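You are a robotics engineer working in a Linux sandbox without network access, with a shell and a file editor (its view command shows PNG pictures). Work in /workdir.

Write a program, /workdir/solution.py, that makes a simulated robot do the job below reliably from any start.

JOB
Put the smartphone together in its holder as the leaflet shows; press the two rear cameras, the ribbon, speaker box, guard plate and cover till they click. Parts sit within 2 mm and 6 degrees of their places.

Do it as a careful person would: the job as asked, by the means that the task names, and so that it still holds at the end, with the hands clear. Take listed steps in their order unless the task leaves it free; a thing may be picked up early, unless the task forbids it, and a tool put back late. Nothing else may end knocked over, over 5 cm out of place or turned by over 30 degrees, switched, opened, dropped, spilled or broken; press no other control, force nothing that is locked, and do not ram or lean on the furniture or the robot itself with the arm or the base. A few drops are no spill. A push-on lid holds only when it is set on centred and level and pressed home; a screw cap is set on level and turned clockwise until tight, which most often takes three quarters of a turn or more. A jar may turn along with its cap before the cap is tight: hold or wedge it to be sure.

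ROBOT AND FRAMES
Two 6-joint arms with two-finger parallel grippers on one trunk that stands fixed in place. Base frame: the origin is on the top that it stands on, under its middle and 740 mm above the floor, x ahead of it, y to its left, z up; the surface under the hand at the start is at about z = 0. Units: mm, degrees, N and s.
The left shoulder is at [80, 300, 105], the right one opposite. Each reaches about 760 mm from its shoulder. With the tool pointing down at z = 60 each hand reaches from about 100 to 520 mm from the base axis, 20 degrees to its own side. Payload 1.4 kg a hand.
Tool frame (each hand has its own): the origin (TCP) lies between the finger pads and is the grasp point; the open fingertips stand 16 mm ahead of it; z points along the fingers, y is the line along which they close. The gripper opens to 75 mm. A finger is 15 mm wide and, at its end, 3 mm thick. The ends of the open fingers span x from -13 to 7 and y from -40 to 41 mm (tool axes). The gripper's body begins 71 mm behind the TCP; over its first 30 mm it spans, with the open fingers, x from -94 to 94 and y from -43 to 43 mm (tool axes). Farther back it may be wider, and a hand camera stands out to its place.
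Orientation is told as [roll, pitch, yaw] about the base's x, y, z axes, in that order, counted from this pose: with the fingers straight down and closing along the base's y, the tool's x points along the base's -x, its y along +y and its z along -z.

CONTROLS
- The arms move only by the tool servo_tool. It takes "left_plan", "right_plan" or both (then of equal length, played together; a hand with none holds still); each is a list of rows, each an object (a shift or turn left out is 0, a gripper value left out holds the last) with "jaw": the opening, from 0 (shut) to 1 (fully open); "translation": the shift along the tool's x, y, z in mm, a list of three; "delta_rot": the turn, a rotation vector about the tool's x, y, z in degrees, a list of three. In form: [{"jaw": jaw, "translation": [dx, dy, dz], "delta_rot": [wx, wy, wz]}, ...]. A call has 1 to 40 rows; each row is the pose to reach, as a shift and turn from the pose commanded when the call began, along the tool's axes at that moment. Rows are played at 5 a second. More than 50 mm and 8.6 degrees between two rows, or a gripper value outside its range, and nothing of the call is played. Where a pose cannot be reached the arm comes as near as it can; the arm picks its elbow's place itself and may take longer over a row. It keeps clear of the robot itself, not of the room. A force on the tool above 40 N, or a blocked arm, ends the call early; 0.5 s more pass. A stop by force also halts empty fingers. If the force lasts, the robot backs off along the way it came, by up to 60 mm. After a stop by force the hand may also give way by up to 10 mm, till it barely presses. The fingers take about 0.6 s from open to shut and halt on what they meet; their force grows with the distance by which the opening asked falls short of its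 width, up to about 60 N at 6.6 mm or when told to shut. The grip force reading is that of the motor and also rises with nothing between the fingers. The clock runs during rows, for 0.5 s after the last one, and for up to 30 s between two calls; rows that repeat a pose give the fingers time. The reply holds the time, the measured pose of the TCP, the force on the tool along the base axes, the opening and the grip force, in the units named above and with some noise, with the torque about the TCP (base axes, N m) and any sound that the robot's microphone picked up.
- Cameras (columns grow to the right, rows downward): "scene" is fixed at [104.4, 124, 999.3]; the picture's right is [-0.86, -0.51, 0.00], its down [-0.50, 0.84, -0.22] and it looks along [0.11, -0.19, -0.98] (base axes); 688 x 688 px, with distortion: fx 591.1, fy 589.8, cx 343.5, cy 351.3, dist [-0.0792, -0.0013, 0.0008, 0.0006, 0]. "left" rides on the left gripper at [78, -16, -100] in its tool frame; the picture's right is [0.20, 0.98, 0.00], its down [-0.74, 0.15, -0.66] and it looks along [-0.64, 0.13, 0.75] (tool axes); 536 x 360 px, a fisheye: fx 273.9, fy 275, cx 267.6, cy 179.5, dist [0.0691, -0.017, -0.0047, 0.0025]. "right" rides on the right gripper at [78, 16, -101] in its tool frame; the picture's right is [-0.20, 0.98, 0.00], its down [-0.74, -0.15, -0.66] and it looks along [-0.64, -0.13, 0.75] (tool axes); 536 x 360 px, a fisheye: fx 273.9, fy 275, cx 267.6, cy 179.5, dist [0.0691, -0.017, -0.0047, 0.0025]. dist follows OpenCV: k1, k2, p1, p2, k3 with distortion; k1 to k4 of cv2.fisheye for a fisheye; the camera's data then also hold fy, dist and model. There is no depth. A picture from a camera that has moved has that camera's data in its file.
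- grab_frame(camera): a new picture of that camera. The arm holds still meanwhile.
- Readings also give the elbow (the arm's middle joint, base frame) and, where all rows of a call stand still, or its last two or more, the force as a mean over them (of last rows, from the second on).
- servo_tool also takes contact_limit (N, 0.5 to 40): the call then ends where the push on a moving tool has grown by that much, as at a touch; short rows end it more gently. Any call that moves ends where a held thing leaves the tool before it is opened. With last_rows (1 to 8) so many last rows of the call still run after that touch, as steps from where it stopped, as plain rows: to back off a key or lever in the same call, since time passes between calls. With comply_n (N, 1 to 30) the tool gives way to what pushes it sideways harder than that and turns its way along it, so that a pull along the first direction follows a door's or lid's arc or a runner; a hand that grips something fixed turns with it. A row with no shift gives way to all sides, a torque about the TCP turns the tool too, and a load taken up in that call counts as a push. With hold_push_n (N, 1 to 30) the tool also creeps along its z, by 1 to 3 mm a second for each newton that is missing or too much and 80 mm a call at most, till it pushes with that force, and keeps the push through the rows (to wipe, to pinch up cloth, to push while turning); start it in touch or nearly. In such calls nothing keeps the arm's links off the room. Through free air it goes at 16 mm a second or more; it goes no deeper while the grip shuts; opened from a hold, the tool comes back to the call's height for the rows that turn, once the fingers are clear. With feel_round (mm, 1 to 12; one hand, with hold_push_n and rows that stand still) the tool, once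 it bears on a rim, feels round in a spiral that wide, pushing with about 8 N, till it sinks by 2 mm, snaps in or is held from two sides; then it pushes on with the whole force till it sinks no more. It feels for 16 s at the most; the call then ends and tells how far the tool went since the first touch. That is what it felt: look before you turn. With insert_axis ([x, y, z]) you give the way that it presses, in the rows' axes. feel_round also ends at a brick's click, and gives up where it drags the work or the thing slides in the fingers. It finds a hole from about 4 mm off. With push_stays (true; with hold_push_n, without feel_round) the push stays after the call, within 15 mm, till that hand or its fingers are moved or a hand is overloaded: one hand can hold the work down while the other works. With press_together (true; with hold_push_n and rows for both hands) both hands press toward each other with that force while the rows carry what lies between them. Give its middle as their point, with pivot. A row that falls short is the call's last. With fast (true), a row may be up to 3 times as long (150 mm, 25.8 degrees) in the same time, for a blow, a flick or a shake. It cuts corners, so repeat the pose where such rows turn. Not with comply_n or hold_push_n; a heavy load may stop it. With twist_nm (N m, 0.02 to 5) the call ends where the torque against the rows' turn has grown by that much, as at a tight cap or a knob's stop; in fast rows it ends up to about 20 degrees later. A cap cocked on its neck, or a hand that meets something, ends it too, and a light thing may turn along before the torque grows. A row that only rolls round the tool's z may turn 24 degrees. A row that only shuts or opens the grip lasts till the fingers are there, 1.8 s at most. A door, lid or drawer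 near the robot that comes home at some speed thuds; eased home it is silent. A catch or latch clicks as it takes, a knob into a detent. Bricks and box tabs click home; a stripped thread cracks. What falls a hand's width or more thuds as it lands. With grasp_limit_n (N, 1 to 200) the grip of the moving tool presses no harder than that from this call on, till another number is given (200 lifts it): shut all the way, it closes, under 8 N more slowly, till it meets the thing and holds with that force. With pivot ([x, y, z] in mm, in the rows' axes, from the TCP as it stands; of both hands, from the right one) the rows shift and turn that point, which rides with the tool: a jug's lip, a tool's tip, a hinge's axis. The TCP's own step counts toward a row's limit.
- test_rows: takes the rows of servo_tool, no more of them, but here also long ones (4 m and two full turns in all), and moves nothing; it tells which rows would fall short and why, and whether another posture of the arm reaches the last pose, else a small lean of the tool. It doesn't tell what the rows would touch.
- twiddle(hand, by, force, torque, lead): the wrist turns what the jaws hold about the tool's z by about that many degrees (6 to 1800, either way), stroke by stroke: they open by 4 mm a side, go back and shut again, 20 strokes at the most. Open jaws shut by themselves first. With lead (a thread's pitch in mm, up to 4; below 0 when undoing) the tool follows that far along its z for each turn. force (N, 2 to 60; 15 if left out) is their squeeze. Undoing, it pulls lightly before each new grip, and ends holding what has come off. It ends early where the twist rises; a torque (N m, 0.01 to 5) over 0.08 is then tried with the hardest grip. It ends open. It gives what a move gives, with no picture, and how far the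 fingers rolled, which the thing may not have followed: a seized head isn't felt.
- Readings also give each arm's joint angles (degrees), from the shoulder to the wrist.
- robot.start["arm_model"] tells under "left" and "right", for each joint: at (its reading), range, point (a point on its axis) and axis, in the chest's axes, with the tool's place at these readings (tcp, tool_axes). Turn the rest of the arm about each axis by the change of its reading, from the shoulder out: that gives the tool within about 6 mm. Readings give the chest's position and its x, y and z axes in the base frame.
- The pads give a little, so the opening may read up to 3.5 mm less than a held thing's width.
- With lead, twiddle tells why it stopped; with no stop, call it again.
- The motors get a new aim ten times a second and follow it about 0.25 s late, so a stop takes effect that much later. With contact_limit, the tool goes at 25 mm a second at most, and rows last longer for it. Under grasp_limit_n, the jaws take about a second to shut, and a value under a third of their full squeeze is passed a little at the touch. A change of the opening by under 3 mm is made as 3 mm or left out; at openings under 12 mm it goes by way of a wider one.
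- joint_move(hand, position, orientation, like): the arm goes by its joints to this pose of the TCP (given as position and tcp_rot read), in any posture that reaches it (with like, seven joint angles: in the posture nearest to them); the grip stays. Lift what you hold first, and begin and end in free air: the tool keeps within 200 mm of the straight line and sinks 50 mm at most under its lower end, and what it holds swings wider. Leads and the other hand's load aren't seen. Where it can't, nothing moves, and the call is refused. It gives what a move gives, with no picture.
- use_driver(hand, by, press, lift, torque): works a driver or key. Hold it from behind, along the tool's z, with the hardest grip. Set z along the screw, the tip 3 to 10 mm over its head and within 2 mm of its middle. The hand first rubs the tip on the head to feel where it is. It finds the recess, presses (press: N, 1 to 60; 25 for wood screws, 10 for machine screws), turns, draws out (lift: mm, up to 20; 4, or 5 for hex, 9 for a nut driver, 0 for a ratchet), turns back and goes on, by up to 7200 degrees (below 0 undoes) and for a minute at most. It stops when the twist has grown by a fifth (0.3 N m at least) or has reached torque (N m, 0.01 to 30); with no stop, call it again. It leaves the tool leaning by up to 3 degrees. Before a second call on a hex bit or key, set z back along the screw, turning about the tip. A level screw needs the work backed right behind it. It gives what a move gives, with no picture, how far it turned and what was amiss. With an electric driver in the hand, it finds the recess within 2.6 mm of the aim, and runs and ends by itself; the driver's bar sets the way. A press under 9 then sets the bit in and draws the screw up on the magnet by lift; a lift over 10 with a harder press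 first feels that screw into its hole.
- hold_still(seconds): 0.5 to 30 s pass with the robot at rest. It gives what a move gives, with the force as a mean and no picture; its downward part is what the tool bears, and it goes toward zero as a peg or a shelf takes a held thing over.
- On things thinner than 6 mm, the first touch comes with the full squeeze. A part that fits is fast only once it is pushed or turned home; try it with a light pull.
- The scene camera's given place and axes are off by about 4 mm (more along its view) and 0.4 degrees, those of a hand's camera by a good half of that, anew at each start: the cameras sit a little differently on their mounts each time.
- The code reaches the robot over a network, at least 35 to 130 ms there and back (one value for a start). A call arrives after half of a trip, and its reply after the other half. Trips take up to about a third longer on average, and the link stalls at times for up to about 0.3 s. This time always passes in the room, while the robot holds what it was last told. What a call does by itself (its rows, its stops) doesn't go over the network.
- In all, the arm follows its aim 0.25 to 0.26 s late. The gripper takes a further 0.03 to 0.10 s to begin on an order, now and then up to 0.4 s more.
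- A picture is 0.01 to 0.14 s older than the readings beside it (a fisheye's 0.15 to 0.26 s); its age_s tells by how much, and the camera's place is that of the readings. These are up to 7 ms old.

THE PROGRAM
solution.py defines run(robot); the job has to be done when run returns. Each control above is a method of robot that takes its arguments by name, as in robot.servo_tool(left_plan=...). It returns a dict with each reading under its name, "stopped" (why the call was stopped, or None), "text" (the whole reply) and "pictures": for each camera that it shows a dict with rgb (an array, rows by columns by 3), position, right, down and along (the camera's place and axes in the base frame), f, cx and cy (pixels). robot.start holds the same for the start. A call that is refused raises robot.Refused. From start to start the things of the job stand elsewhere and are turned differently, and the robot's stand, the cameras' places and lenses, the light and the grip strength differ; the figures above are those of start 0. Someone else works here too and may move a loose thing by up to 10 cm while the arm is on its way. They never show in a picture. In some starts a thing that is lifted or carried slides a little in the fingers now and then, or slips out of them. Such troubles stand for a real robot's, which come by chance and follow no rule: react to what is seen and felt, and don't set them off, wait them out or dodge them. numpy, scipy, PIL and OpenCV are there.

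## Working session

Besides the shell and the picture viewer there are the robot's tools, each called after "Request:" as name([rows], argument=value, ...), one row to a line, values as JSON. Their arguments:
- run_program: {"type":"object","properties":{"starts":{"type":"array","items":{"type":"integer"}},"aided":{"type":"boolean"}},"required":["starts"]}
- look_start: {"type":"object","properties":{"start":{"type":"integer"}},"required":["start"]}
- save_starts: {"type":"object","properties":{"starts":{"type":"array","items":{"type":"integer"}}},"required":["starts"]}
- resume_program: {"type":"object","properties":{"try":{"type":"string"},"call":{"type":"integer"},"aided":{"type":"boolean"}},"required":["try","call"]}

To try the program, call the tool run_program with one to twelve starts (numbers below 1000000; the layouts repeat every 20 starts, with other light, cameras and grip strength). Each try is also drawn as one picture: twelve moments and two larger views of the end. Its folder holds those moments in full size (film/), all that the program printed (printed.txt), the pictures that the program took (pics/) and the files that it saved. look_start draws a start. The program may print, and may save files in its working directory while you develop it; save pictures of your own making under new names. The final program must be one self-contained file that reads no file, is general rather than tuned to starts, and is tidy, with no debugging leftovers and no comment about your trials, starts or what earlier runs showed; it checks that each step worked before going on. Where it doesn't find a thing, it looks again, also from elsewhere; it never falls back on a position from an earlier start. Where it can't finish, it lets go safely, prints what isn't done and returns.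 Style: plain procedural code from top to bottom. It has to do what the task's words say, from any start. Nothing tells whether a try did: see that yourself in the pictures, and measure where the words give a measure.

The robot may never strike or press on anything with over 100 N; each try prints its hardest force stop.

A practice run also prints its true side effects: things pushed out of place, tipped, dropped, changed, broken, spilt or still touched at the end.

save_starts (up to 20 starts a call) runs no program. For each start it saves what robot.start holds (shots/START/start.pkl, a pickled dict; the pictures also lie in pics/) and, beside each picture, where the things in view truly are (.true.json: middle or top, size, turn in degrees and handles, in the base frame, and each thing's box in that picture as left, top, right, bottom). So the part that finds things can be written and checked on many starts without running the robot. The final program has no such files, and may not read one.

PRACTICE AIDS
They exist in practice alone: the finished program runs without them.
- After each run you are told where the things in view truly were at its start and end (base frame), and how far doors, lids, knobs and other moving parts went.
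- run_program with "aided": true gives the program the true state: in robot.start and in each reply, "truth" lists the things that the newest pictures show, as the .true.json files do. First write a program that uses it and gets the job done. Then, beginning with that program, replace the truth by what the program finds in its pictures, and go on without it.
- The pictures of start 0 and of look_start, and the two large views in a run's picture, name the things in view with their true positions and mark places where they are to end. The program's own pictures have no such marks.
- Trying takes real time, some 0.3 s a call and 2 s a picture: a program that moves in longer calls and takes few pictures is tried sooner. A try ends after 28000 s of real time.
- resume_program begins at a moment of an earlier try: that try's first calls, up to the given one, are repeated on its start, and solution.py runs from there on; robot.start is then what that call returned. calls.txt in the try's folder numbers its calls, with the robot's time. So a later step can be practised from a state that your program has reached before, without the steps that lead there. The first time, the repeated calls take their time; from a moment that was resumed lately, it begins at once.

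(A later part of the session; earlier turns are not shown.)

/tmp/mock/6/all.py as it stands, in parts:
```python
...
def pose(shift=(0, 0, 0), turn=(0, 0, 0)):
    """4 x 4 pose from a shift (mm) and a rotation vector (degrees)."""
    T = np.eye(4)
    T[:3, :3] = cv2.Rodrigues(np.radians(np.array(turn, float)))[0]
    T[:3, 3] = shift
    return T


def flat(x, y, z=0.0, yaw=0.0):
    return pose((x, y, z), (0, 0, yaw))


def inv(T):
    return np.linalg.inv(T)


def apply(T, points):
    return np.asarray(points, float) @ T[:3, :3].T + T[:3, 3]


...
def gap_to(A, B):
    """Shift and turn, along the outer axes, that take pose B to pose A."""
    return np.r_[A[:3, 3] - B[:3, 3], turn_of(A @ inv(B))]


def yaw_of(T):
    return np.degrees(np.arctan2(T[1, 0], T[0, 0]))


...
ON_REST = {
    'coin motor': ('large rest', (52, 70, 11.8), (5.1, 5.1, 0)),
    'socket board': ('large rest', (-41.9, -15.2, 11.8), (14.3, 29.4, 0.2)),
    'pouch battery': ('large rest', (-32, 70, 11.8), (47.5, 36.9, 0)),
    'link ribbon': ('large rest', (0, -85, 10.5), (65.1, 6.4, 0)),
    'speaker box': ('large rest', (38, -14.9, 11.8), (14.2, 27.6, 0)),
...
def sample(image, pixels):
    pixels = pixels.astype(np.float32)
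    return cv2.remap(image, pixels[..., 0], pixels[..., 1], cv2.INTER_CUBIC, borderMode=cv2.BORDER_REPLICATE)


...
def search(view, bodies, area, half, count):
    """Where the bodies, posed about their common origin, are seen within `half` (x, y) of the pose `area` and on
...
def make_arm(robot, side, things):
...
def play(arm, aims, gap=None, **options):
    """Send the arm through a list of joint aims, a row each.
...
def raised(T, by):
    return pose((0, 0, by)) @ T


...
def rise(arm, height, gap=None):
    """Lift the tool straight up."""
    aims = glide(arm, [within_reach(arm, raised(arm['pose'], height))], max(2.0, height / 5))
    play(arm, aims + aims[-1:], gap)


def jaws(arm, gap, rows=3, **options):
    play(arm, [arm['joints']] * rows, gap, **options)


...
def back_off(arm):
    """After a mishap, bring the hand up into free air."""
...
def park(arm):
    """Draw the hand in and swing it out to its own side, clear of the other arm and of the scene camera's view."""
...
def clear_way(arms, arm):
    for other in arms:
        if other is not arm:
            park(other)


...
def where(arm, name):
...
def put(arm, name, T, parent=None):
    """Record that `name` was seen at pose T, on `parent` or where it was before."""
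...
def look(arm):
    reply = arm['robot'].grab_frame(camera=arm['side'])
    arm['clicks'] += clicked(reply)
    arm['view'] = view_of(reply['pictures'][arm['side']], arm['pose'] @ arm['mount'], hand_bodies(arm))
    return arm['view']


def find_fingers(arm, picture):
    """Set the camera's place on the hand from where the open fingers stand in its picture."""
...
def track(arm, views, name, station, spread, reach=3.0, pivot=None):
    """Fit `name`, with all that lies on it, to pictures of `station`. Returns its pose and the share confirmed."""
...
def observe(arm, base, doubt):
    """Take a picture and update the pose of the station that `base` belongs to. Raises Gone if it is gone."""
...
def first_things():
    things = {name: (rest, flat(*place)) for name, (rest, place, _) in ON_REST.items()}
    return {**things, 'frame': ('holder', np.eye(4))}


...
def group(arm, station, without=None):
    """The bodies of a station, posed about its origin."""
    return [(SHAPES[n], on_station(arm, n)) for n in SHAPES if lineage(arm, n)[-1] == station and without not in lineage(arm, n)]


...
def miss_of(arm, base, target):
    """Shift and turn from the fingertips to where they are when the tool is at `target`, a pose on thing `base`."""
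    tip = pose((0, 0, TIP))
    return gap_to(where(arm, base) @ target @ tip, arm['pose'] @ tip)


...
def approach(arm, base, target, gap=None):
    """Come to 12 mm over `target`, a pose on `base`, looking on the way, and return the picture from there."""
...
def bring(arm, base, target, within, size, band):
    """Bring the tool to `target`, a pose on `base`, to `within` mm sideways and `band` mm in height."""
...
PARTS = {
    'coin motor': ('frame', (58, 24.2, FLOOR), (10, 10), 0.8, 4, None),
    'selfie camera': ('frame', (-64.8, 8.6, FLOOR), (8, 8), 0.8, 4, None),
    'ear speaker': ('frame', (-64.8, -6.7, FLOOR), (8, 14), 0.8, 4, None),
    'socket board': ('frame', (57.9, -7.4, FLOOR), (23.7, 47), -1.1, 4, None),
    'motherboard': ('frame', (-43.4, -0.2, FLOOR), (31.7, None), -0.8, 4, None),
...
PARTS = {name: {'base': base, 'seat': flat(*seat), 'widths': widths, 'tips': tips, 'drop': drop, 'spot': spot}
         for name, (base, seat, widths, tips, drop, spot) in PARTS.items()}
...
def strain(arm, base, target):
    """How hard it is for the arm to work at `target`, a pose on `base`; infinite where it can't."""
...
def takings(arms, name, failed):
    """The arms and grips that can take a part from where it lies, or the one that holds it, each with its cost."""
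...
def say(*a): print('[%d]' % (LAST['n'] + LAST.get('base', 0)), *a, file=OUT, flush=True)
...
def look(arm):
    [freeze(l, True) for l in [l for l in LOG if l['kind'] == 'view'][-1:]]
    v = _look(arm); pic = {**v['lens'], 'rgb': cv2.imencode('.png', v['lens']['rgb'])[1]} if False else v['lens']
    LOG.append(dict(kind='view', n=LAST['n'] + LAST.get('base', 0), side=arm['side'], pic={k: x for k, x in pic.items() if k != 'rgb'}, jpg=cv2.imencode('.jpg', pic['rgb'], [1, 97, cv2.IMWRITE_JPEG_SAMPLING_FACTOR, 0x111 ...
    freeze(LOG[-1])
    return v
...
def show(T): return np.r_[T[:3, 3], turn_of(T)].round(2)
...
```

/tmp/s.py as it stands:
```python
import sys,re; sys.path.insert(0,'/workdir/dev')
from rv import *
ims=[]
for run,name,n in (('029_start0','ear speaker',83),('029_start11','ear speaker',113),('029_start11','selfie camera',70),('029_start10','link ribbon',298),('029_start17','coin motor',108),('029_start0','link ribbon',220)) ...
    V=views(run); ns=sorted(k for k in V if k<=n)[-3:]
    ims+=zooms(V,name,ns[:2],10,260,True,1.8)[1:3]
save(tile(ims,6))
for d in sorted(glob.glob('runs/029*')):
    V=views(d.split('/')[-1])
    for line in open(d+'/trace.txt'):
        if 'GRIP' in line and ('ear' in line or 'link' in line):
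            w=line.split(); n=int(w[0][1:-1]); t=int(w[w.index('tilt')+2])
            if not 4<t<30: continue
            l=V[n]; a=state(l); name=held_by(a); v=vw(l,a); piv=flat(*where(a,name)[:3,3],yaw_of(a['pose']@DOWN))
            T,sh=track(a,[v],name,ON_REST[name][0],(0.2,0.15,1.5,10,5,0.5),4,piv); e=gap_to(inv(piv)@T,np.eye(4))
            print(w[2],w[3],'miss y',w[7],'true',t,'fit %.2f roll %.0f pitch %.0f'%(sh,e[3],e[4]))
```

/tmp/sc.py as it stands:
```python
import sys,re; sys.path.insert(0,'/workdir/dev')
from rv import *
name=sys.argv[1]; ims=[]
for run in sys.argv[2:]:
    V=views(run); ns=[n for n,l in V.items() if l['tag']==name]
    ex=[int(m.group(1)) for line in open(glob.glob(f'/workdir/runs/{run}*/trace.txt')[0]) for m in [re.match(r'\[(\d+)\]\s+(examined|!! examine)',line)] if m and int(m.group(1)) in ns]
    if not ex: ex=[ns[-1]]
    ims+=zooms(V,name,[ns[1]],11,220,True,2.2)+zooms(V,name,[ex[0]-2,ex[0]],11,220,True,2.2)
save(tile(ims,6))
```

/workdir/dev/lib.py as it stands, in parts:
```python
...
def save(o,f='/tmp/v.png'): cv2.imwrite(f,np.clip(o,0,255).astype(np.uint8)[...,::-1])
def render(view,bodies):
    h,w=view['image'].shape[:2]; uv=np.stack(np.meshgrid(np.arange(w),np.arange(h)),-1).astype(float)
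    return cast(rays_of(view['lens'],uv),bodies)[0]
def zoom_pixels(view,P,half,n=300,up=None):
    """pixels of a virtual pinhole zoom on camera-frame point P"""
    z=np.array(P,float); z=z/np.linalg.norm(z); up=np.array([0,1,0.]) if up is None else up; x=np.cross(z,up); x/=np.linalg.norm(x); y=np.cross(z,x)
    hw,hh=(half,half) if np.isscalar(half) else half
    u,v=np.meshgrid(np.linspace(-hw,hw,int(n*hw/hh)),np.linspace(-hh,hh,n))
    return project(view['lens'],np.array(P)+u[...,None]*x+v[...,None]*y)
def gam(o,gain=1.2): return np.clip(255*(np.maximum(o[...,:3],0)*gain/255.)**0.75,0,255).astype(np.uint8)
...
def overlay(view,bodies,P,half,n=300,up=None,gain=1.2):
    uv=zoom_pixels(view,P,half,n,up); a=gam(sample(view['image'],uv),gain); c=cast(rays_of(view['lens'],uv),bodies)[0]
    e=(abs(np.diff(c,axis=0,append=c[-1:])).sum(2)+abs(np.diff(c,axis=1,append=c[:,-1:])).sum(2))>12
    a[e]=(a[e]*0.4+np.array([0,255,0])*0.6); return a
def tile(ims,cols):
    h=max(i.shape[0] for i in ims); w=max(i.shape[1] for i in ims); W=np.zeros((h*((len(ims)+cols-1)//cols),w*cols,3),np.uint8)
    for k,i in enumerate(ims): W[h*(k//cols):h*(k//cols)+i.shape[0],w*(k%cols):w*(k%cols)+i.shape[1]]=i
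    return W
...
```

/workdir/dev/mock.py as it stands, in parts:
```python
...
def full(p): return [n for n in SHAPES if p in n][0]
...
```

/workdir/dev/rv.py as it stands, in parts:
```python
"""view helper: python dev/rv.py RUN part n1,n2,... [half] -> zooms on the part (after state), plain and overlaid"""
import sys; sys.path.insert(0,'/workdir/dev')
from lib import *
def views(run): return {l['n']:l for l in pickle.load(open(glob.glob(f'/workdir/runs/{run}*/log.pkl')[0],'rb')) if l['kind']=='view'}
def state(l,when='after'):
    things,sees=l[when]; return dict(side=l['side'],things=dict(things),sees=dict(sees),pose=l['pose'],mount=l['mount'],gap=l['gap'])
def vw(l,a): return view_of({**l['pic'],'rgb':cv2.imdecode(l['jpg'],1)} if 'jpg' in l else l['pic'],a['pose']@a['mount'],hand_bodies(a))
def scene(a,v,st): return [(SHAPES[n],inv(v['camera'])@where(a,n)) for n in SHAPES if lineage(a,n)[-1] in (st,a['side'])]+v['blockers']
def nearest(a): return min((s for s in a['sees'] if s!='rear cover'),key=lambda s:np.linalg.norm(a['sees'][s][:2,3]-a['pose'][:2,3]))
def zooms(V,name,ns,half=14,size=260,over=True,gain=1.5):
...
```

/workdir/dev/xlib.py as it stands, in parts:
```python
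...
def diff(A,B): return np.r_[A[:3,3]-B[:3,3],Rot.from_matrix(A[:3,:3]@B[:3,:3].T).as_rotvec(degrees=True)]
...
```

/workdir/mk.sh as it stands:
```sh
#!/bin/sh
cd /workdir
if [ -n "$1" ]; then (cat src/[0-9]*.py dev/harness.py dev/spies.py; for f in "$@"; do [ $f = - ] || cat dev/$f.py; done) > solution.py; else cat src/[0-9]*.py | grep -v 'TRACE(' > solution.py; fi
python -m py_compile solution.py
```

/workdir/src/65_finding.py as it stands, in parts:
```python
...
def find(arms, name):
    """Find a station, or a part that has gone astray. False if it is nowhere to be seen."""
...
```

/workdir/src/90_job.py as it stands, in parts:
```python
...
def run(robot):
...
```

```bash
cd /workdir && cat > dev/st.py <<'EOF'
"""statistics of first picks: on-rest fit, miss, grasp fit, true tilt; landing"""
import sys,re,glob,numpy as np
np.set_printoptions(suppress=True,precision=2,linewidth=200)
R={}
num=lambda s:np.array(re.search(r'\[([^\]]*)\]',s[s.index(']')+1:]).group(1).split(),float)
for d in sorted(sum([glob.glob('/workdir/runs/%s*'%r) for r in sys.argv[1:]],[])):
    for b in re.split(r'(?m)^(?=\[\d+\] ==)',open(d+'/trace.txt').read())[1:]:
        L=b.split('\n'); name=L[0].split('== ')[1]; r=R.setdefault(name,{'on':[],'g':[],'land':[]})
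        on=[l for l in L if 'onrest' in l]
        if on and abs(num(on[0])).max()<3: r['on'].append(np.r_[[float(x) for x in on[0].split()[2:4]],num(on[0])])
        t=lambda l:(re.search(r'tilt (\d+)',l) or [0,'?'])[1]
        r['g'].append(','.join('%s(%.0f)'%(t(l),num(l)[3]) for l in L if 'grasp' in l and '!!' not in l)+'>'+','.join(t(l) for l in L if 'examined' in l)+'N'*b.count('NUDGE'))
for n,r in R.items():
    o=np.array(r['on'])
    if len(o): print('%-14s'%n,'min',o[:,:2].min(0),'mean',o[:,2:].mean(0),'sd',o[:,2:].std(0))
    print('    ',' '.join(r['g']))
EOF
python dev/st.py 030
```

```text
coin motor     min [0.56 0.43] mean [ 0.02 -0.04  0.  ] sd [0.19 0.15 0.  ]
     10(1)>0 0(-4)>0 4(-5),0(8),0(-1)>0,0N 2(1),3(-4),1(-6)>0 4(-5),2(-5),0(-4)>0 5(0)>0,0N 5(-2),2(-2)>0,0N 0(-5),0(-5),0(-5)>0 2(-5),1(1)>0 4(-4)>0 3(-8),0(-5),0(-6)>0 4(3)>0,0N
selfie camera  min [0.89 0.34] mean [-0.01 -0.12 -0.22] sd [0.04 0.06 0.76]
     0(-1)>0,0N 2(-1)>0 5(-5),4(-5),3(-2)>0 8(3),2(1)>0 4(-2)>0 0(-0)>0 3(0)>0 1(4)>0 0(-0)>0 4(1)>0 1(3)>0 6(-2),3(-4),0(-0)>0
ear speaker    min [0.95 0.53] mean [ 0.02  0.04 -0.09] sd [0.08 0.04 0.24]
     2(-1)>0 1(1)>0 1(-1)>0 2(2)>0 0(0)>0 1(-1)>0 2(-0)>0 0(-1)>0 5(-4),0(-1)>0 1(1)>0 5(-0),0(1)>0 6(5),0(-1)>0
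socket board   min [0.87 0.43] mean [ 0.02 -0.06 -0.06] sd [0.03 0.05 0.07]
     2(-1)>0 3(-3)>0 3(-3)>0 4(-4)>0 2(-1)>0 2(-1)>0 0(1)>0 3(-3)>0 1(2)>0 2(-2)>0 3(3)>0 4(-3)>0
motherboard    min [0.88 0.34] mean [ 0.01 -0.05 -0.06] sd [0.01 0.02 0.03]
     2(2)>0 1(1)>0 1(-2)>0 2(1)>0 1(-1)>0 0(-0)>0 2(-2)>0 1(-2)>0 0(-0)>0 2(-3)>0,0N 2(2)>0 3(3)>0
small camera   min [0.6  0.51] mean [ 0.02  0.04 -0.27] sd [0.08 0.04 0.37]
     1(4),0(3)>0,0N 1(2)>0 1(1)>0 1(0)>0 0(-2)>0 0(1)>0 2(-0)>0 0(1)>0 2(-0)>0 2(-6),0(-2)>0 1(-0)>0 3(1)>0,0N
large camera   min [0.56 0.29] mean [-0.    0.05 -0.58] sd [0.04 0.15 1.55]
     0(-3)>0 0(1)>0 0(0)>0 0(-0)>0 1(-1)>0 1(1)>0 1(1)>0 0(2)>0 0(1)>0 4(0)>0 0(-4)>0 1(1)>0
pouch battery  min [0.69 0.34] mean [ 0.04 -0.13 -0.17] sd [0.03 0.09 0.09]
     0(-0)>0 0(-0)>0 0(0)>0 0(0)>0 0(-0)>0 0(-1)>0 0(-0)>0 0(-0)>0 0(-0)>0 0(-0)>0 0(-1)>0 0(-0)>0
link ribbon    min [0.5  0.25] mean [ 0.13  0.06 -0.03] sd [0.1  0.04 0.07]
     0(-0)>0 9(0)>0 171(0)>180,180,180N 0(-0)>0 5(-3)>0 14(2)> 4(-4)>0 6(-0)>0 0(-3)>0 17(15)> 90(5)>180 0(2)>0
guard plate    min [0.9  0.47] mean [ 0.    0.03 -0.04] sd [0.01 0.01 0.06]
     1(-1)>0 1(-1)>0 2(-2)>0 3(3)>0 0(-0)>0 1(1)>0 1(1)>0 2(-2)>0
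speaker box    min [0.87 0.6 ] mean [ 0.   -0.01  0.07] sd [0.02 0.01 0.08]
     0(-0)>0 0(-1)>0 3(3)>0 0(-0)>0 1(-2)>0 2(2)>0 3(-3),0(-0)>0 3(3),0(1)>0
finger reader  min [0.48 0.19] mean [0.   0.18 0.  ] sd [0.25 0.09 0.  ]
     5(-7),0(-1)>0,0 0(4)>0,0 3(-10),4(-1)>0 11(-4)>0 0(8),0(7),0(9)> 8(7),8(-0)>0 5(-8),3(-15),4(-8)>0 0(-6),0(-7),0(-10)>0
     >0 >0 >0 >0 >0 >0 >0
```

```bash
cd /workdir && python /tmp/sc.py 'finger reader' 030_start110 030_start102 030_start103 030_start112
```

```text
(no output)
```

View /tmp/v.png

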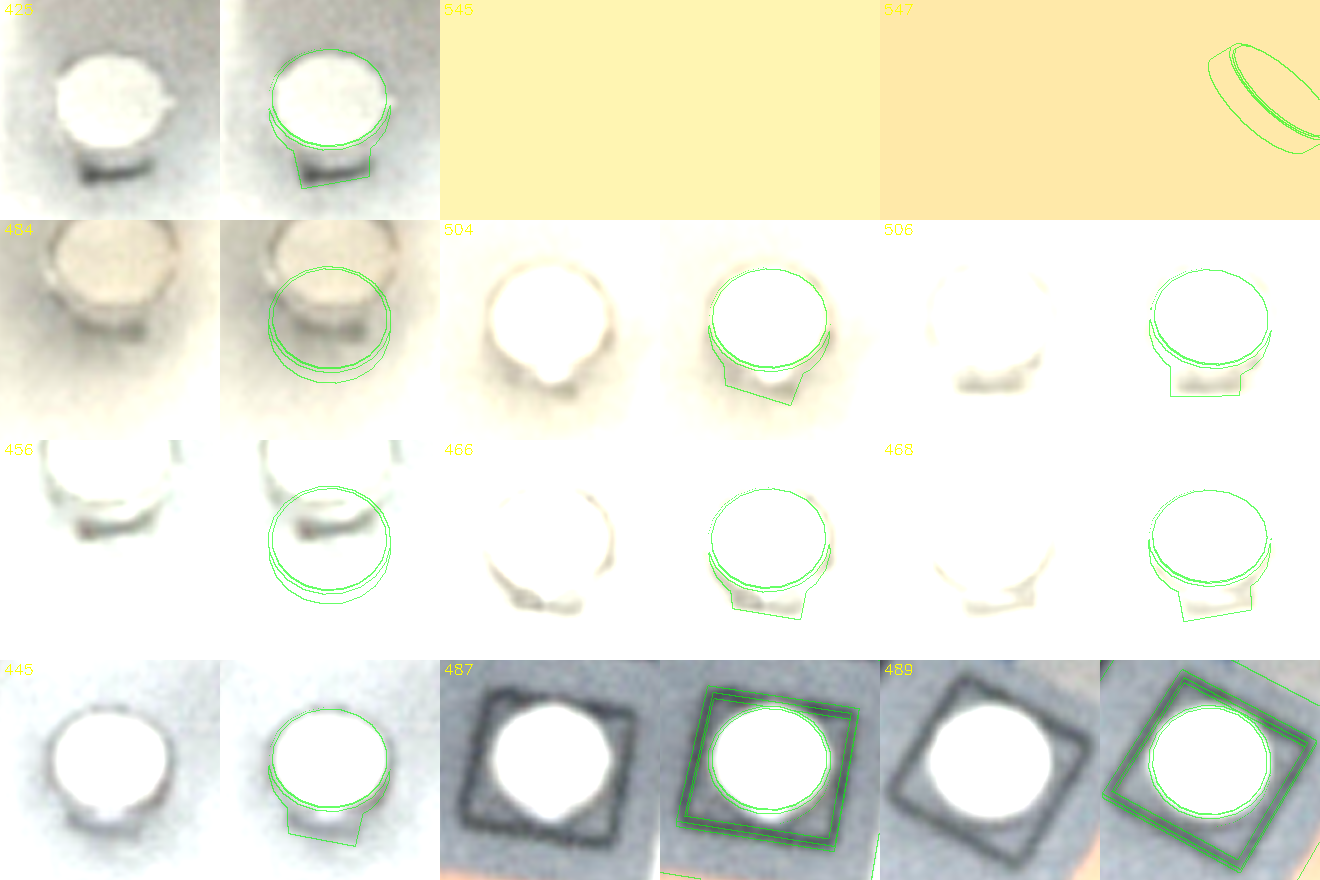

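```bash
cd /workdir && cat > dev/full.py <<'EOF'
"""python dev/full.py RUN:n[:before] ... -> whole pictures with the model's outlines"""
import sys; sys.path.insert(0,'/workdir/dev')
from rv import *
ims=[]
for arg in sys.argv[1:]:
    run,n,*w=arg.split(':'); V=views(run); l=V[min(V,key=lambda k:abs(k-int(n)))]; a=state(l,*w); v=vw(l,a); st=nearest(a)
    c=render(v,scene(a,v,st)); e=(abs(np.diff(c,axis=0,append=c[-1:])).sum(2)+abs(np.diff(c,axis=1,append=c[:,-1:])).sum(2))>12
    im=v['image'].copy(); im[e]=im[e]*0.55+np.array([0,255,0])*0.45; im=np.clip(im,0,255).astype(np.uint8); cv2.putText(im,'%s %d'%(run[-3:],l['n']),(3,14),0,0.5,(255,255,0),1); ims.append(im)
    if st in a['things'] or True: print(arg,st,[(k,show(v_[1])) for k,v_ in a['things'].items() if k==l['tag']]) if 0 else None
save(tile(ims,2))
EOF
python dev/full.py 030_start102:482 030_start102:484 030_start103:454 030_start103:456
```

```text
(no output)
```

View /tmp/v.png

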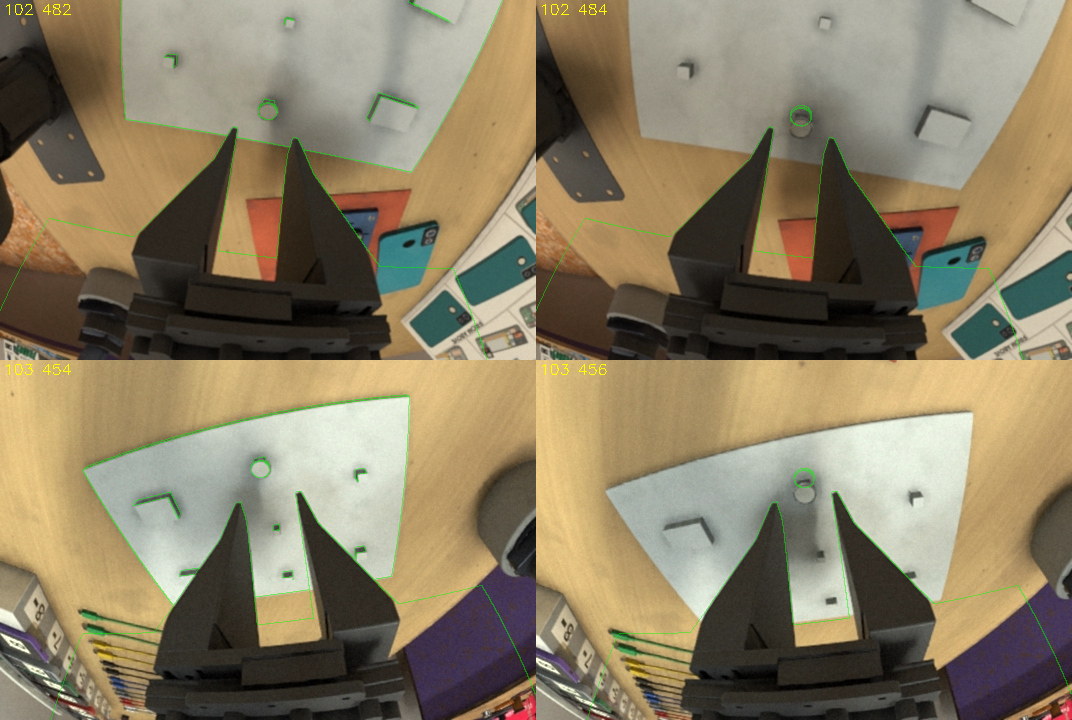

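```bash
cd /workdir && cat > /tmp/a.py <<'EOF'
import sys; sys.path.insert(0,'/workdir/dev')
from rv import *
V=views('030_start110'); ims=[]
for n in (457,459,461,475,477):
    l=V[min(V,key=lambda k:abs(k-n))]; a=state(l,'before' if n in (459,461,475,477) else 'after'); v=vw(l,a); a2=state(l); a['sees']['holder']=a2['sees']['holder']
    print(l['n'],a['things'].get('finger reader',[0])[0], 'finger reader' in a['things'] and show(a['things']['finger reader'][1]),[ (t['tilt'],t['foot_top_z'],t['middle'] if 'middle' in t else 0) for t in [l['truth']['finger reader']]])
    P=apply(inv(v['camera']),where(a,'guard plate')[:3,3]); ims+=[gam(sample(v['image'],zoom_pixels(v,P,25,260)),1.0),overlay(v,scene(a,v,'holder'),P,25,260,gain=1.0)]
save(tile(ims[0::2]+ims[1::2],5))
EOF
python /tmp/a.py; grep -n "NUDGE" -B2 -A4 runs/030_start{102,105,106,107,108,119,114}/trace.txt | grep -E "examined" | cut -c9-130 | head -24
```

```text
_start102/trace.txt-27-[92]   examined 0.82 0.45 [ 0.81 -0.5  -0.04  0.05 -0.21 -0.35] TRUE tilt 0 z [11.0, 14.0] yaw 0.0
_start102/trace.txt-30-[106]   examined 0.84 0.45 [ 0.18 -0.32 -0.    0.05 -0.03  0.53] TRUE tilt 0 z [11.0, 14.0] yaw 0.0
_start102/trace.txt-67-[231]   examined 0.33 0.52 [ 1.12  0.15  1.08 -0.03 -0.03 -2.09] TRUE tilt 0 z [13.0, 19.0] yaw 0.0
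_start102/trace.txt-70-[245]   examined 0.55 0.59 [-0.44 -0.19  1.3   0.15  0.18  1.8 ] TRUE tilt 0 z [13.0, 19.0] yaw 2.0
_start105/trace.txt-15-[55]   examined 0.35 0.46 [ 0.64  0.24 -0.02 -0.05 -0.    0.  ] TRUE tilt 0 z [11.0, 14.0] yaw -3.0
_start105/trace.txt-18-[69]   examined 0.48 0.47 [ 0.16 -0.09 -0.03 -0.06 -0.    0.  ] TRUE tilt 0 z [11.0, 14.0] yaw -3.0
_start105/trace.txt-105-[378]   examined 0.67 0.44 [-0.58 -1.16 -0.23 -0.26  0.2  -0.62] TRUE tilt 180 z [16.0, 19.0] yaw 
_start105/trace.txt-110-[400]   examined 0.71 0.40 [-3.14 12.15 -0.06 -2.27  0.31 -0.27] TRUE tilt 180 z [16.0, 19.0] yaw 
_start108/trace.txt-13-[53]   examined 0.44 0.48 [ 1.11  0.72  0.01  0.01 -0.07 -0.  ] TRUE tilt 0 z [11.0, 14.0] yaw 3.0
_start108/trace.txt-16-[67]   examined 0.47 0.43 [ 0.2   0.08 -0.02 -0.04 -0.01  0.  ] TRUE tilt 0 z [11.0, 14.0] yaw 2.0
_start119/trace.txt-13-[51]   examined 0.44 0.46 [ 0.65  0.55 -0.01 -0.01 -0.02  0.  ] TRUE tilt 0 z [11.0, 14.0] yaw 1.0
_start119/trace.txt-16-[65]   examined 0.49 0.44 [-0.21  0.3  -0.03 -0.01  0.04  0.  ] TRUE tilt 0 z [11.0, 14.0] yaw 1.0
_start119/trace.txt-64-[255]   examined 0.56 0.44 [ 1.03 -1.19  2.47 -0.1   0.05 -0.67] TRUE tilt 0 z [13.0, 19.0] yaw 0.0
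_start119/trace.txt-67-[271]   examined 0.52 0.65 [-0.51  0.15  1.97  0.04 -0.04  4.11] TRUE tilt 0 z [13.0, 19.0] yaw 4.0
_start114/trace.txt-49-[173]   examined 0.87 0.41 [ 0.19  0.19  0.04  0.26 -0.43 -0.78] TRUE tilt 0 z [11.0, 14.0] yaw -1.
_start114/trace.txt-52-[187]   examined 0.79 0.23 [ 0.03  0.03  0.1   0.29 -0.16 -0.46] TRUE tilt 0 z [11.0, 14.0] yaw 0.0Traceback (most recent call last):
  File "/tmp/a.py", line 6, in <module>
    print(l['n'],a['things'].get('finger reader',[0])[0], 'finger reader' in a['things'] and show(a['things']['finger reader'][1]),[ (t['tilt'],t['foot_top_z'],t['middle'] if 'middle' in t else 0) for t in [l['truth']['finger reader']]])
                                                                                             ^^^^
NameError: name 'show' is not defined
```

View /tmp/v.png

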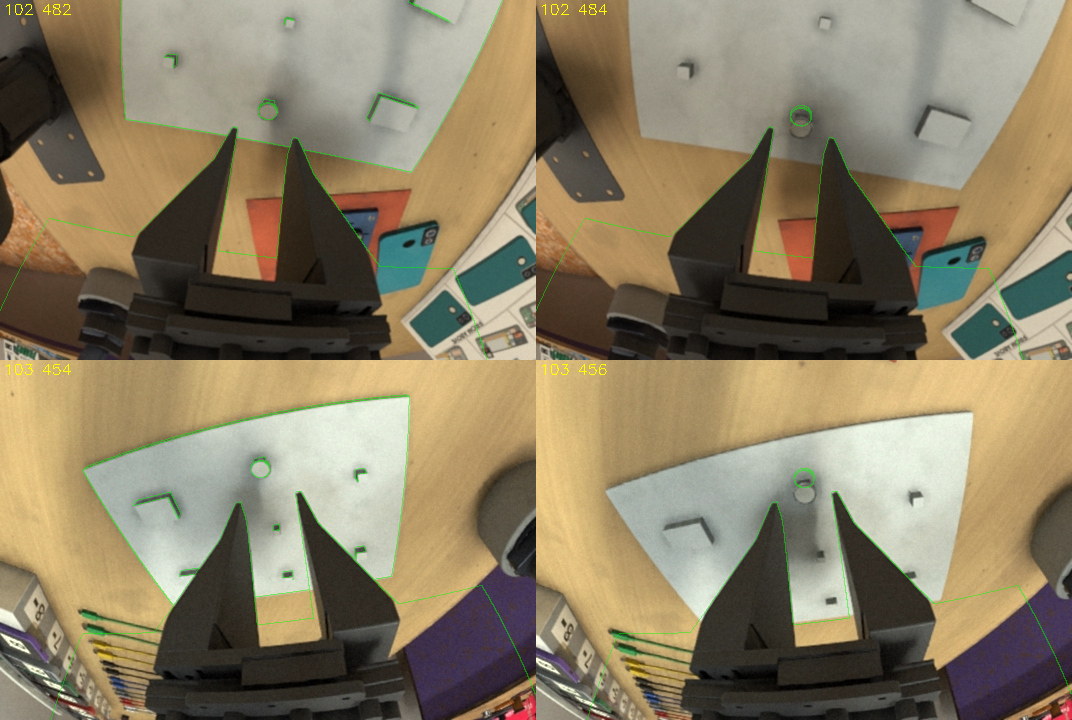

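```bash
cd /workdir && echo "def show(T): return np.r_[T[:3, 3], turn_of(T)].round(2)" >> dev/lib.py && python /tmp/a.py
```

```text
457 holder [-49.47 -11.7   17.22   8.8    2.93 -29.94] [(174, [16.0, 20.0], 0)]
459 holder [-49.47 -11.7   17.22   8.8    2.93 -29.94] [(174, [16.0, 20.0], 0)]
461 holder [-49.47 -11.7   17.22   8.8    2.93 -29.94] [(174, [16.0, 20.0], 0)]
475 holder [-49.45 -11.64  17.     6.1    2.75 -29.87] [(174, [16.0, 20.0], 0)]
477 holder [-49.45 -11.64  17.     6.1    2.75 -29.87] [(174, [16.0, 20.0], 0)]
```

View /tmp/v.png

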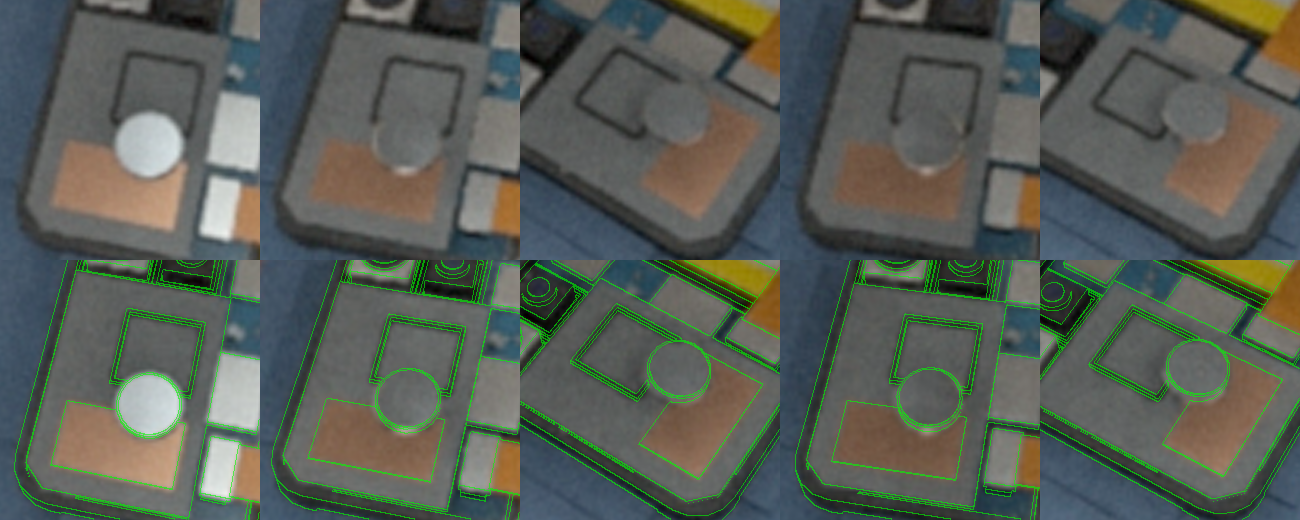

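```bash
cd /workdir && cat > dev/slips.py <<'EOF'
import sys; sys.path.insert(0,'/workdir/dev')
from rv import *
for d in sorted(sum([glob.glob('/workdir/runs/%s*'%r) for r in sys.argv[1:]],[])):
    L=pickle.load(open(d+'/log.pkl','rb'))
    for i,l in enumerate(L):
        if l['kind']=='call' and 'left the tool' in l['rep']['text']:
            side='left' if 'left_plan' in l['kw'] else 'right'; v=[x for x in L[:i] if x['kind']=='view'][-1]; name=v['tag']; prev=[x for x in L[:i] if x['kind']=='call'][-1]['rep']
            later=[x['truth'].get(name) for x in L[i:] if x['kind']=='view' and x['truth']][:3]; t=later[-1] if later else None
            print(d.split('/')[-1],l['n'],'%-14s'%name,l['rep']['stopped'][11:18],'of',len(l['kw'][side+'_plan']),'z %.0f'%l['rep'][side+'_position'][2],'gap',prev[side+'_finger_gap'],'F',prev[side+'_finger_force'],'->',l['rep'][side+'_finger_gap'],'t %.0f'%l['rep']['time_s'],t and (t['tilt'],t['foot_top_z']))
EOF
python dev/slips.py 025 026 027 028 029 030
```

```text
025_start1 337 guard plate    row 9 ( of 10 z 70 gap 31.0 F 13.2 -> 28.7 t 507 None
028_start12 253 pouch battery  row 12  of 12 z 68 gap 68.2 F 12.6 -> 66.0 t 411 (3, [11.0, 19.0])
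028_start12 292 link ribbon    row 10  of 17 z 66 gap 8.1 F 34.6 -> 7.5 t 472 (180, [4.0, 7.0])
028_start18 521 rear cover     row 8 ( of 8 z 33 gap 68.4 F 13.9 -> 65.9 t 821 (0, [0.0, 9.0])
029_start0 108 ear speaker    row 8 ( of 8 z 28 gap 30.0 F 0.0 -> 12.8 t 153 (0, [11.0, 14.0])
029_start10 95 selfie camera  row 4 ( of 8 z 29 gap 24.5 F 0.1 -> 7.7 t 144 (0, [11.0, 14.0])
029_start10 323 link ribbon    row 5 ( of 8 z 24 gap 25.7 F 0.2 -> 8.9 t 456 None
029_start11 235 coin motor     row 8 ( of 8 z 28 gap 25.6 F 0.1 -> 12.6 t 323 (0, [11.0, 14.0])
029_start17 27 selfie camera  row 5 ( of 8 z 26 gap 23.7 F 0.0 -> 7.7 t 44 (0, [11.0, 14.0])
029_start17 91 ear speaker    row 5 ( of 8 z 29 gap 30.1 F 0.0 -> 12.6 t 135 (0, [11.0, 14.0])
029_start9 59 selfie camera  row 5 ( of 8 z 28 gap 23.8 F 0.1 -> 11.9 t 89 (0, [11.0, 14.0])
029_start9 223 link ribbon    row 4 ( of 8 z 27 gap 25.7 F 0.1 -> 11.9 t 316 None
030_start108 346 link ribbon    row 8 ( of 8 z 25 gap 27.0 F 0.0 -> 6.6 t 507 (0, [9.0, 12.0])
030_start110 453 finger reader  row 4 ( of 11 z 49 gap 12.0 F 13.9 -> 9.6 t 672 (174, [16.0, 20.0])
```

```bash
cd /workdir && python - <<'EOF'
import sys; sys.path.insert(0,'/workdir/dev')
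from rv import *
V=views('030_start110'); ims=zooms(V,'tip',[441,443,446,449,452],14,260,False,1.3)
V=views('030_start105'); ims+=zooms(V,'tip',[332,340,346],14,260,False,1.3)
V=views('030_start114'); ims+=zooms(V,'tip',[295,297],14,260,False,1.3)
V=views('030_start118'); ims+=zooms(V,'tip',[283,285],14,260,False,1.3)
V=views('030_start108'); ims+=zooms(V,'tip',[345,350,358],14,260,False,1.3)
save(tile(ims,5))
EOF
```

```text
(no output)
```

View /tmp/v.png

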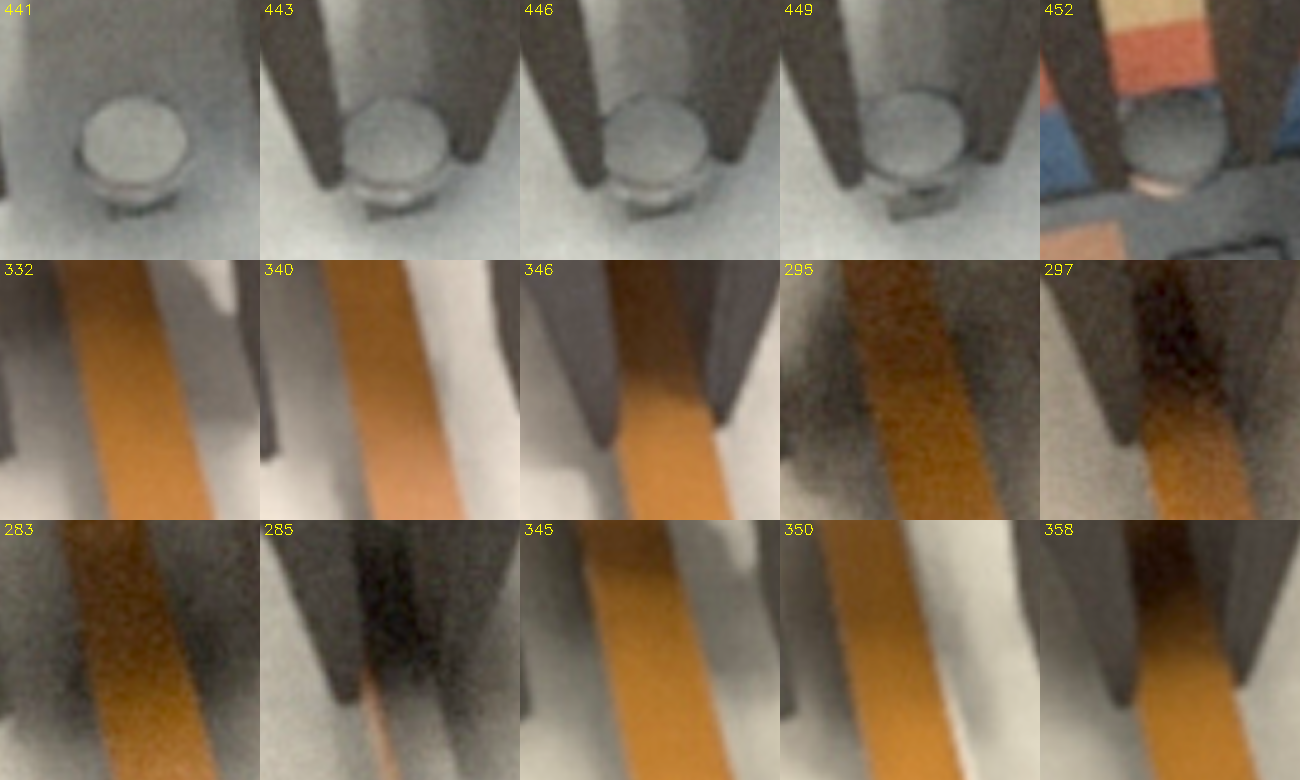

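```bash
cd /workdir && grep -h -E "GRIP link|GRIP coin" runs/029_*/trace.txt | cut -c1-110 | sort -k3,4 | sed 's/^\[[0-9]*\] GRIP //'; python - <<'EOF'
import sys; sys.path.insert(0,'/workdir/dev')
from rv import *
V=views('030_start102'); ns=[n for n,l in V.items() if l['tag']=='link ribbon']; print([V[ns[1]]['truth']['link ribbon']])
ims=[]
for run in ('030_start102','030_start105','030_start118'):
  V=views(run); ns=[n for n,l in V.items() if l['tag']=='link ribbon']
  for n in {'2':(ns[1],),'5':(322,340),'8':(281,300)}[run[-1]]:
    l=V[n]; a=state(l); v=vw(l,a)
    for x in (-42,42):
        P=apply(inv(v['camera'])@where(a,'link ribbon'),(x,0,0)); ims.append(gam(sample(v['image'],zoom_pixels(v,P,13,250)),1.3))
save(tile(ims,5))
EOF
```

```text
coin A 0 miss -0.0 0.6 -0.3 gap 9.0 F 13.1 13.4 up 1.3 tilt 9 8 [17.0, 21.0]
coin A 0 miss 0.4 -0.5 0.4 gap 9.1 F 11.8 12.3 up 0.2 tilt 8 8 [16.0, 20.0]
coin A 0 miss -0.6 0.9 -2.4 gap 8.9 F 20.0 19.7 up 1.5 tilt 7 6 [17.0, 21.0]
coin A 0 miss 0.1 0.2 0.5 gap 8.6 F 0.1 25.2 up -0.2 tilt 0 0 [17.0, 20.0]
coin B 0 miss -0.2 0.5 0.1 gap 9.1 F 7.2 7.4 up 1.7 tilt 13 12 [17.0, 22.0]
coin B 180 miss -0.4 -0.6 0.0 gap 8.4 F 0.1 0.0 up -0.8 tilt 88 80 [10.0, 22.0]
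coin B 0 miss 0.6 0.7 0.2 gap 9.5 F 0.0 0.1 up -1.0 tilt 49 180 [4.0, 7.0]
coin B 0 miss -0.3 1.0 0.1 gap 9.6 F 0.1 0.1 up -0.5 tilt 81 50 [9.0, 20.0]
coin B 0 miss 0.2 0.7 0.1 gap 9.4 F 5.6 5.0 up 1.3 tilt 6 5 [17.0, 21.0]
coin C 0 miss -0.0 -0.1 0.1 gap 8.8 F 32.7 32.8 up 0.3 tilt 1 0 [16.0, 19.0]
coin C 0 miss 0.2 0.5 0.1 gap 8.6 F 26.8 26.8 up -0.4 tilt 0 0 [17.0, 20.0]
coin C 0 miss 0.7 0.9 0.0 gap 8.6 F 31.3 30.7 up 1.4 tilt 9 9 [17.0, 22.0]
coin D 0 miss -0.1 0.3 -0.1 gap 8.5 F 27.9 27.8 up 0.4 tilt 8 8 [16.0, 20.0]
coin D 180 miss 0.5 0.6 0.2 gap 8.1 F 0.0 0.0 up 0.6 tilt 0 0 [4.0, 7.0]
coin D 0 miss -0.9 0.8 -0.0 gap 8.9 F 27.1 27.3 up -0.1 tilt 0 0 [16.0, 20.0]
coin D 0 miss -0.5 -0.8 -0.2 gap 8.8 F 17.3 17.1 up 1.0 tilt 7 7 [19.0, 23.0]
coin D 0 miss 0.2 0.6 0.3 gap 8.6 F 27.9 27.7 up -0.1 tilt 3 3 [17.0, 20.0]
coin E 0 miss 0.4 0.6 0.1 gap 10.1 F 0.0 0.1 up -0.2 tilt 0 180 [4.0, 7.0]
coin E 0 miss -0.0 0.3 0.3 gap 9.5 F 2.3 2.6 up 0.7 tilt 3 2 [16.0, 19.0]
coin E 0 miss 0.2 -1.0 0.4 gap 9.6 F 1.8 1.3 up 0.9 tilt 11 10 [15.0, 21.0]
coin E 0 miss -0.4 -0.2 0.1 gap 9.7 F 1.3 1.9 up 0.3 tilt 8 8 [16.0, 21.0]
coin E 0 miss -0.3 0.7 -0.2 gap 9.6 F 1.7 1.5 up 1.9 tilt 7 7 [17.0, 21.0]
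link A 0 miss 0.9 -0.5 -0.3 gap 8.8 F 19.8 19.4 up 0.1 tilt 11 11 [15.0, 20.0]
link A 0 miss 0.5 0.2 -0.2 gap 9.4 F 17.0 17.3 up 0.3 tilt 0 0 [15.0, 18.0]
link B 0 miss 0.3 0.7 -0.4 gap 8.2 F 0.2 0.1 up -3.1 tilt 37 0 [9.0, 12.0]
link C 0 miss -0.4 0.1 -0.4 gap 6.4 F 39.2 39.6 up -1.9 tilt 125 126 [15.0, 25.0]
link C 0 miss -0.6 0.2 -0.2 gap 8.8 F 24.2 25.0 up 1.0 tilt 10 10 [16.0, 21.0]
link C 0 miss 0.3 0.1 -0.4 gap 9.1 F 27.2 27.3 up 0.9 tilt 3 3 [17.0, 20.0]
link D 0 miss -0.0 0.9 0.3 gap 7.0 F 0.1 0.0 up -1.9 tilt 48 0 [9.0, 12.0]
link D 180 miss -0.1 0.6 0.5 gap 9.0 F 43.7 6.4 up 0.8 tilt 165 165 [19.0, 25.0]
link D 0 miss -1.0 0.7 -0.3 gap 8.6 F 38.2 38.4 up 1.8 tilt 11 11 [15.0, 21.0]
[{'name': 'link ribbon', 'centre': [184.0, -201.0, 10.0], 'size': [90.0, 11.0, 3.0], 'yaw': -85.0, 'tilt': 0, 'foot_top_z': [9.0, 12.0]}]
```

View /tmp/v.png

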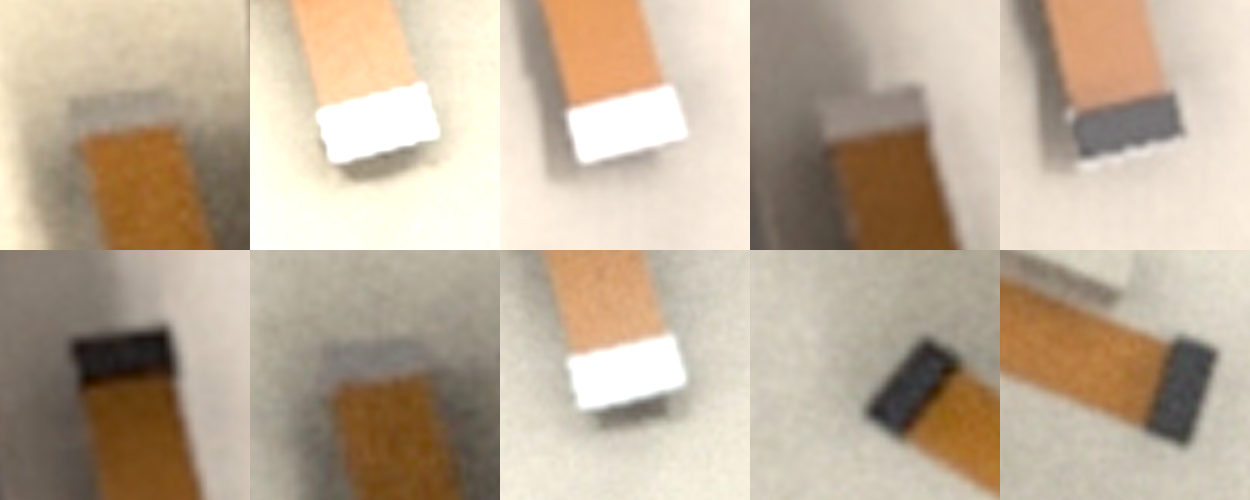

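```bash
cd /workdir && cat > dev/t4.py <<'EOF'
def experiment(robot):
    things = first_things(); arms = [make_arm(robot, side, things) for side in ('left', 'right')]
    for arm in arms: park(arm); find_fingers(arm, look(arm)['lens'])
    for s in ('small rest', 'large rest'): find(arms, s)
    rng = np.random.default_rng(int(abs(robot.start['left_position'][2]) * 1000))
    plans = {'link ribbon': [(42, -2), (42, -4), (42, -2), (42, -4), (0, -4), (0, -4), (0, -2.7), (0, -2.7), (0, -4), (0, -1.3), (0, -1.3)],
             'coin motor': [(0, -0.7), (0, -2), (0, -0.7), (0, -2), (0, 0.8), (0, 0.8)], 'selfie camera': [(0, -0.7), (0, -2), (0, -0.7), (0, 0.8)], 'finger reader': [(0, -0.7), (0, -2), (0, -0.7), (0, 0.6)]}
    for name, variants in plans.items():
        LAST['tag'] = name; rest, seat = ON_REST[name][0], flat(*ON_REST[name][1])
        cost, arm, grip = [o for o in takings(arms, name, []) if o[2]['key'][3] == 0][0]; clear_way(arms, arm); sign = 1
        for off, tips in variants:
            try:
                tool = flat(0, 0, tips - PARTS[name]['tips']) @ grip['tool']
                if off: tool = min((flat(s * off, 0) @ tool for s in (1, -1)), key=lambda T: strain(arm, name, T))
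                width = 11.1 if off else grip['width']; sign = -sign
                view = approach(arm, name, tool, width + 8)
                if name == 'link ribbon': put(arm, name, track(arm, [view], name, rest, (1, 1, 0.01, 0.01, 0.01, 3), 6)[0])
                if LAST['truth'][name]['tilt'] > 3 or LAST['truth'][name]['foot_top_z'][0] < 9: say('LOSTPART'); break
                aim = inv(things[name][1]) @ seat @ tool @ pose((0, 0.25 * sign, 0))
                bring(arm, name, aim, np.array((0.3, 1.0) if grip['key'][1] % 180 else (1.0, 0.3)), (5, 5), 0.5); m = miss_of(arm, name, tool)
                play(arm, [arm['joints']] * 8, width - 2.5, grasp_limit_n=15)
                f0 = LAST['rep'][arm['side'] + '_finger_force']; observe(arm, name, 2); t0 = LAST['truth'][name]['tilt']; z0 = LAST['truth'][name]['foot_top_z']; g0 = arm['gap']
                error = gap_to(inv(arm['pose']) @ where(arm, name) @ tool, np.eye(4)); put(arm, name, arm['pose'] @ pose(error[:3] * (1, 0, 1)) @ inv(tool)); things[name] = rest, flat(*things[name][1][:2, 3], seat[2, 3], yaw_of(things[name][1]))
                more = ''
                if off and t0 < 8:
                    rise(arm, 8); robot.hold_still(seconds=20); observe(arm, rest, 5); more = 'lifted %s %s' % (LAST['truth'][name]['tilt'], LAST['truth'][name]['foot_top_z'])
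                    bring(arm, rest, raised(seat @ tool, 1.0), 0.8, (30, 5), 0.7)
                say('GRIP', name.split()[0], off, tips, 'miss %.1f %.1f %.1f' % tuple((arm['pose'][:3, :3].T @ m[:3])), 'gap', g0, 'F', f0, 'tilt', t0, z0, more)
                jaws(arm, width + 5, 4); rise(arm, 8, width + 8)
            except (Gone, Mishap) as e:
                say('trouble', repr(e)); break
        things[name] = rest, seat; jaws(arm, 30); back_off(arm)
EOF
./mk.sh t4 && sed -i "s#^run(M)#exec(open('/workdir/dev/%s.py' % os.environ['T']).read()) if 'T' in os.environ else None\nrun(M)#" dev/mock.py && echo ok
```

```text
ok
```

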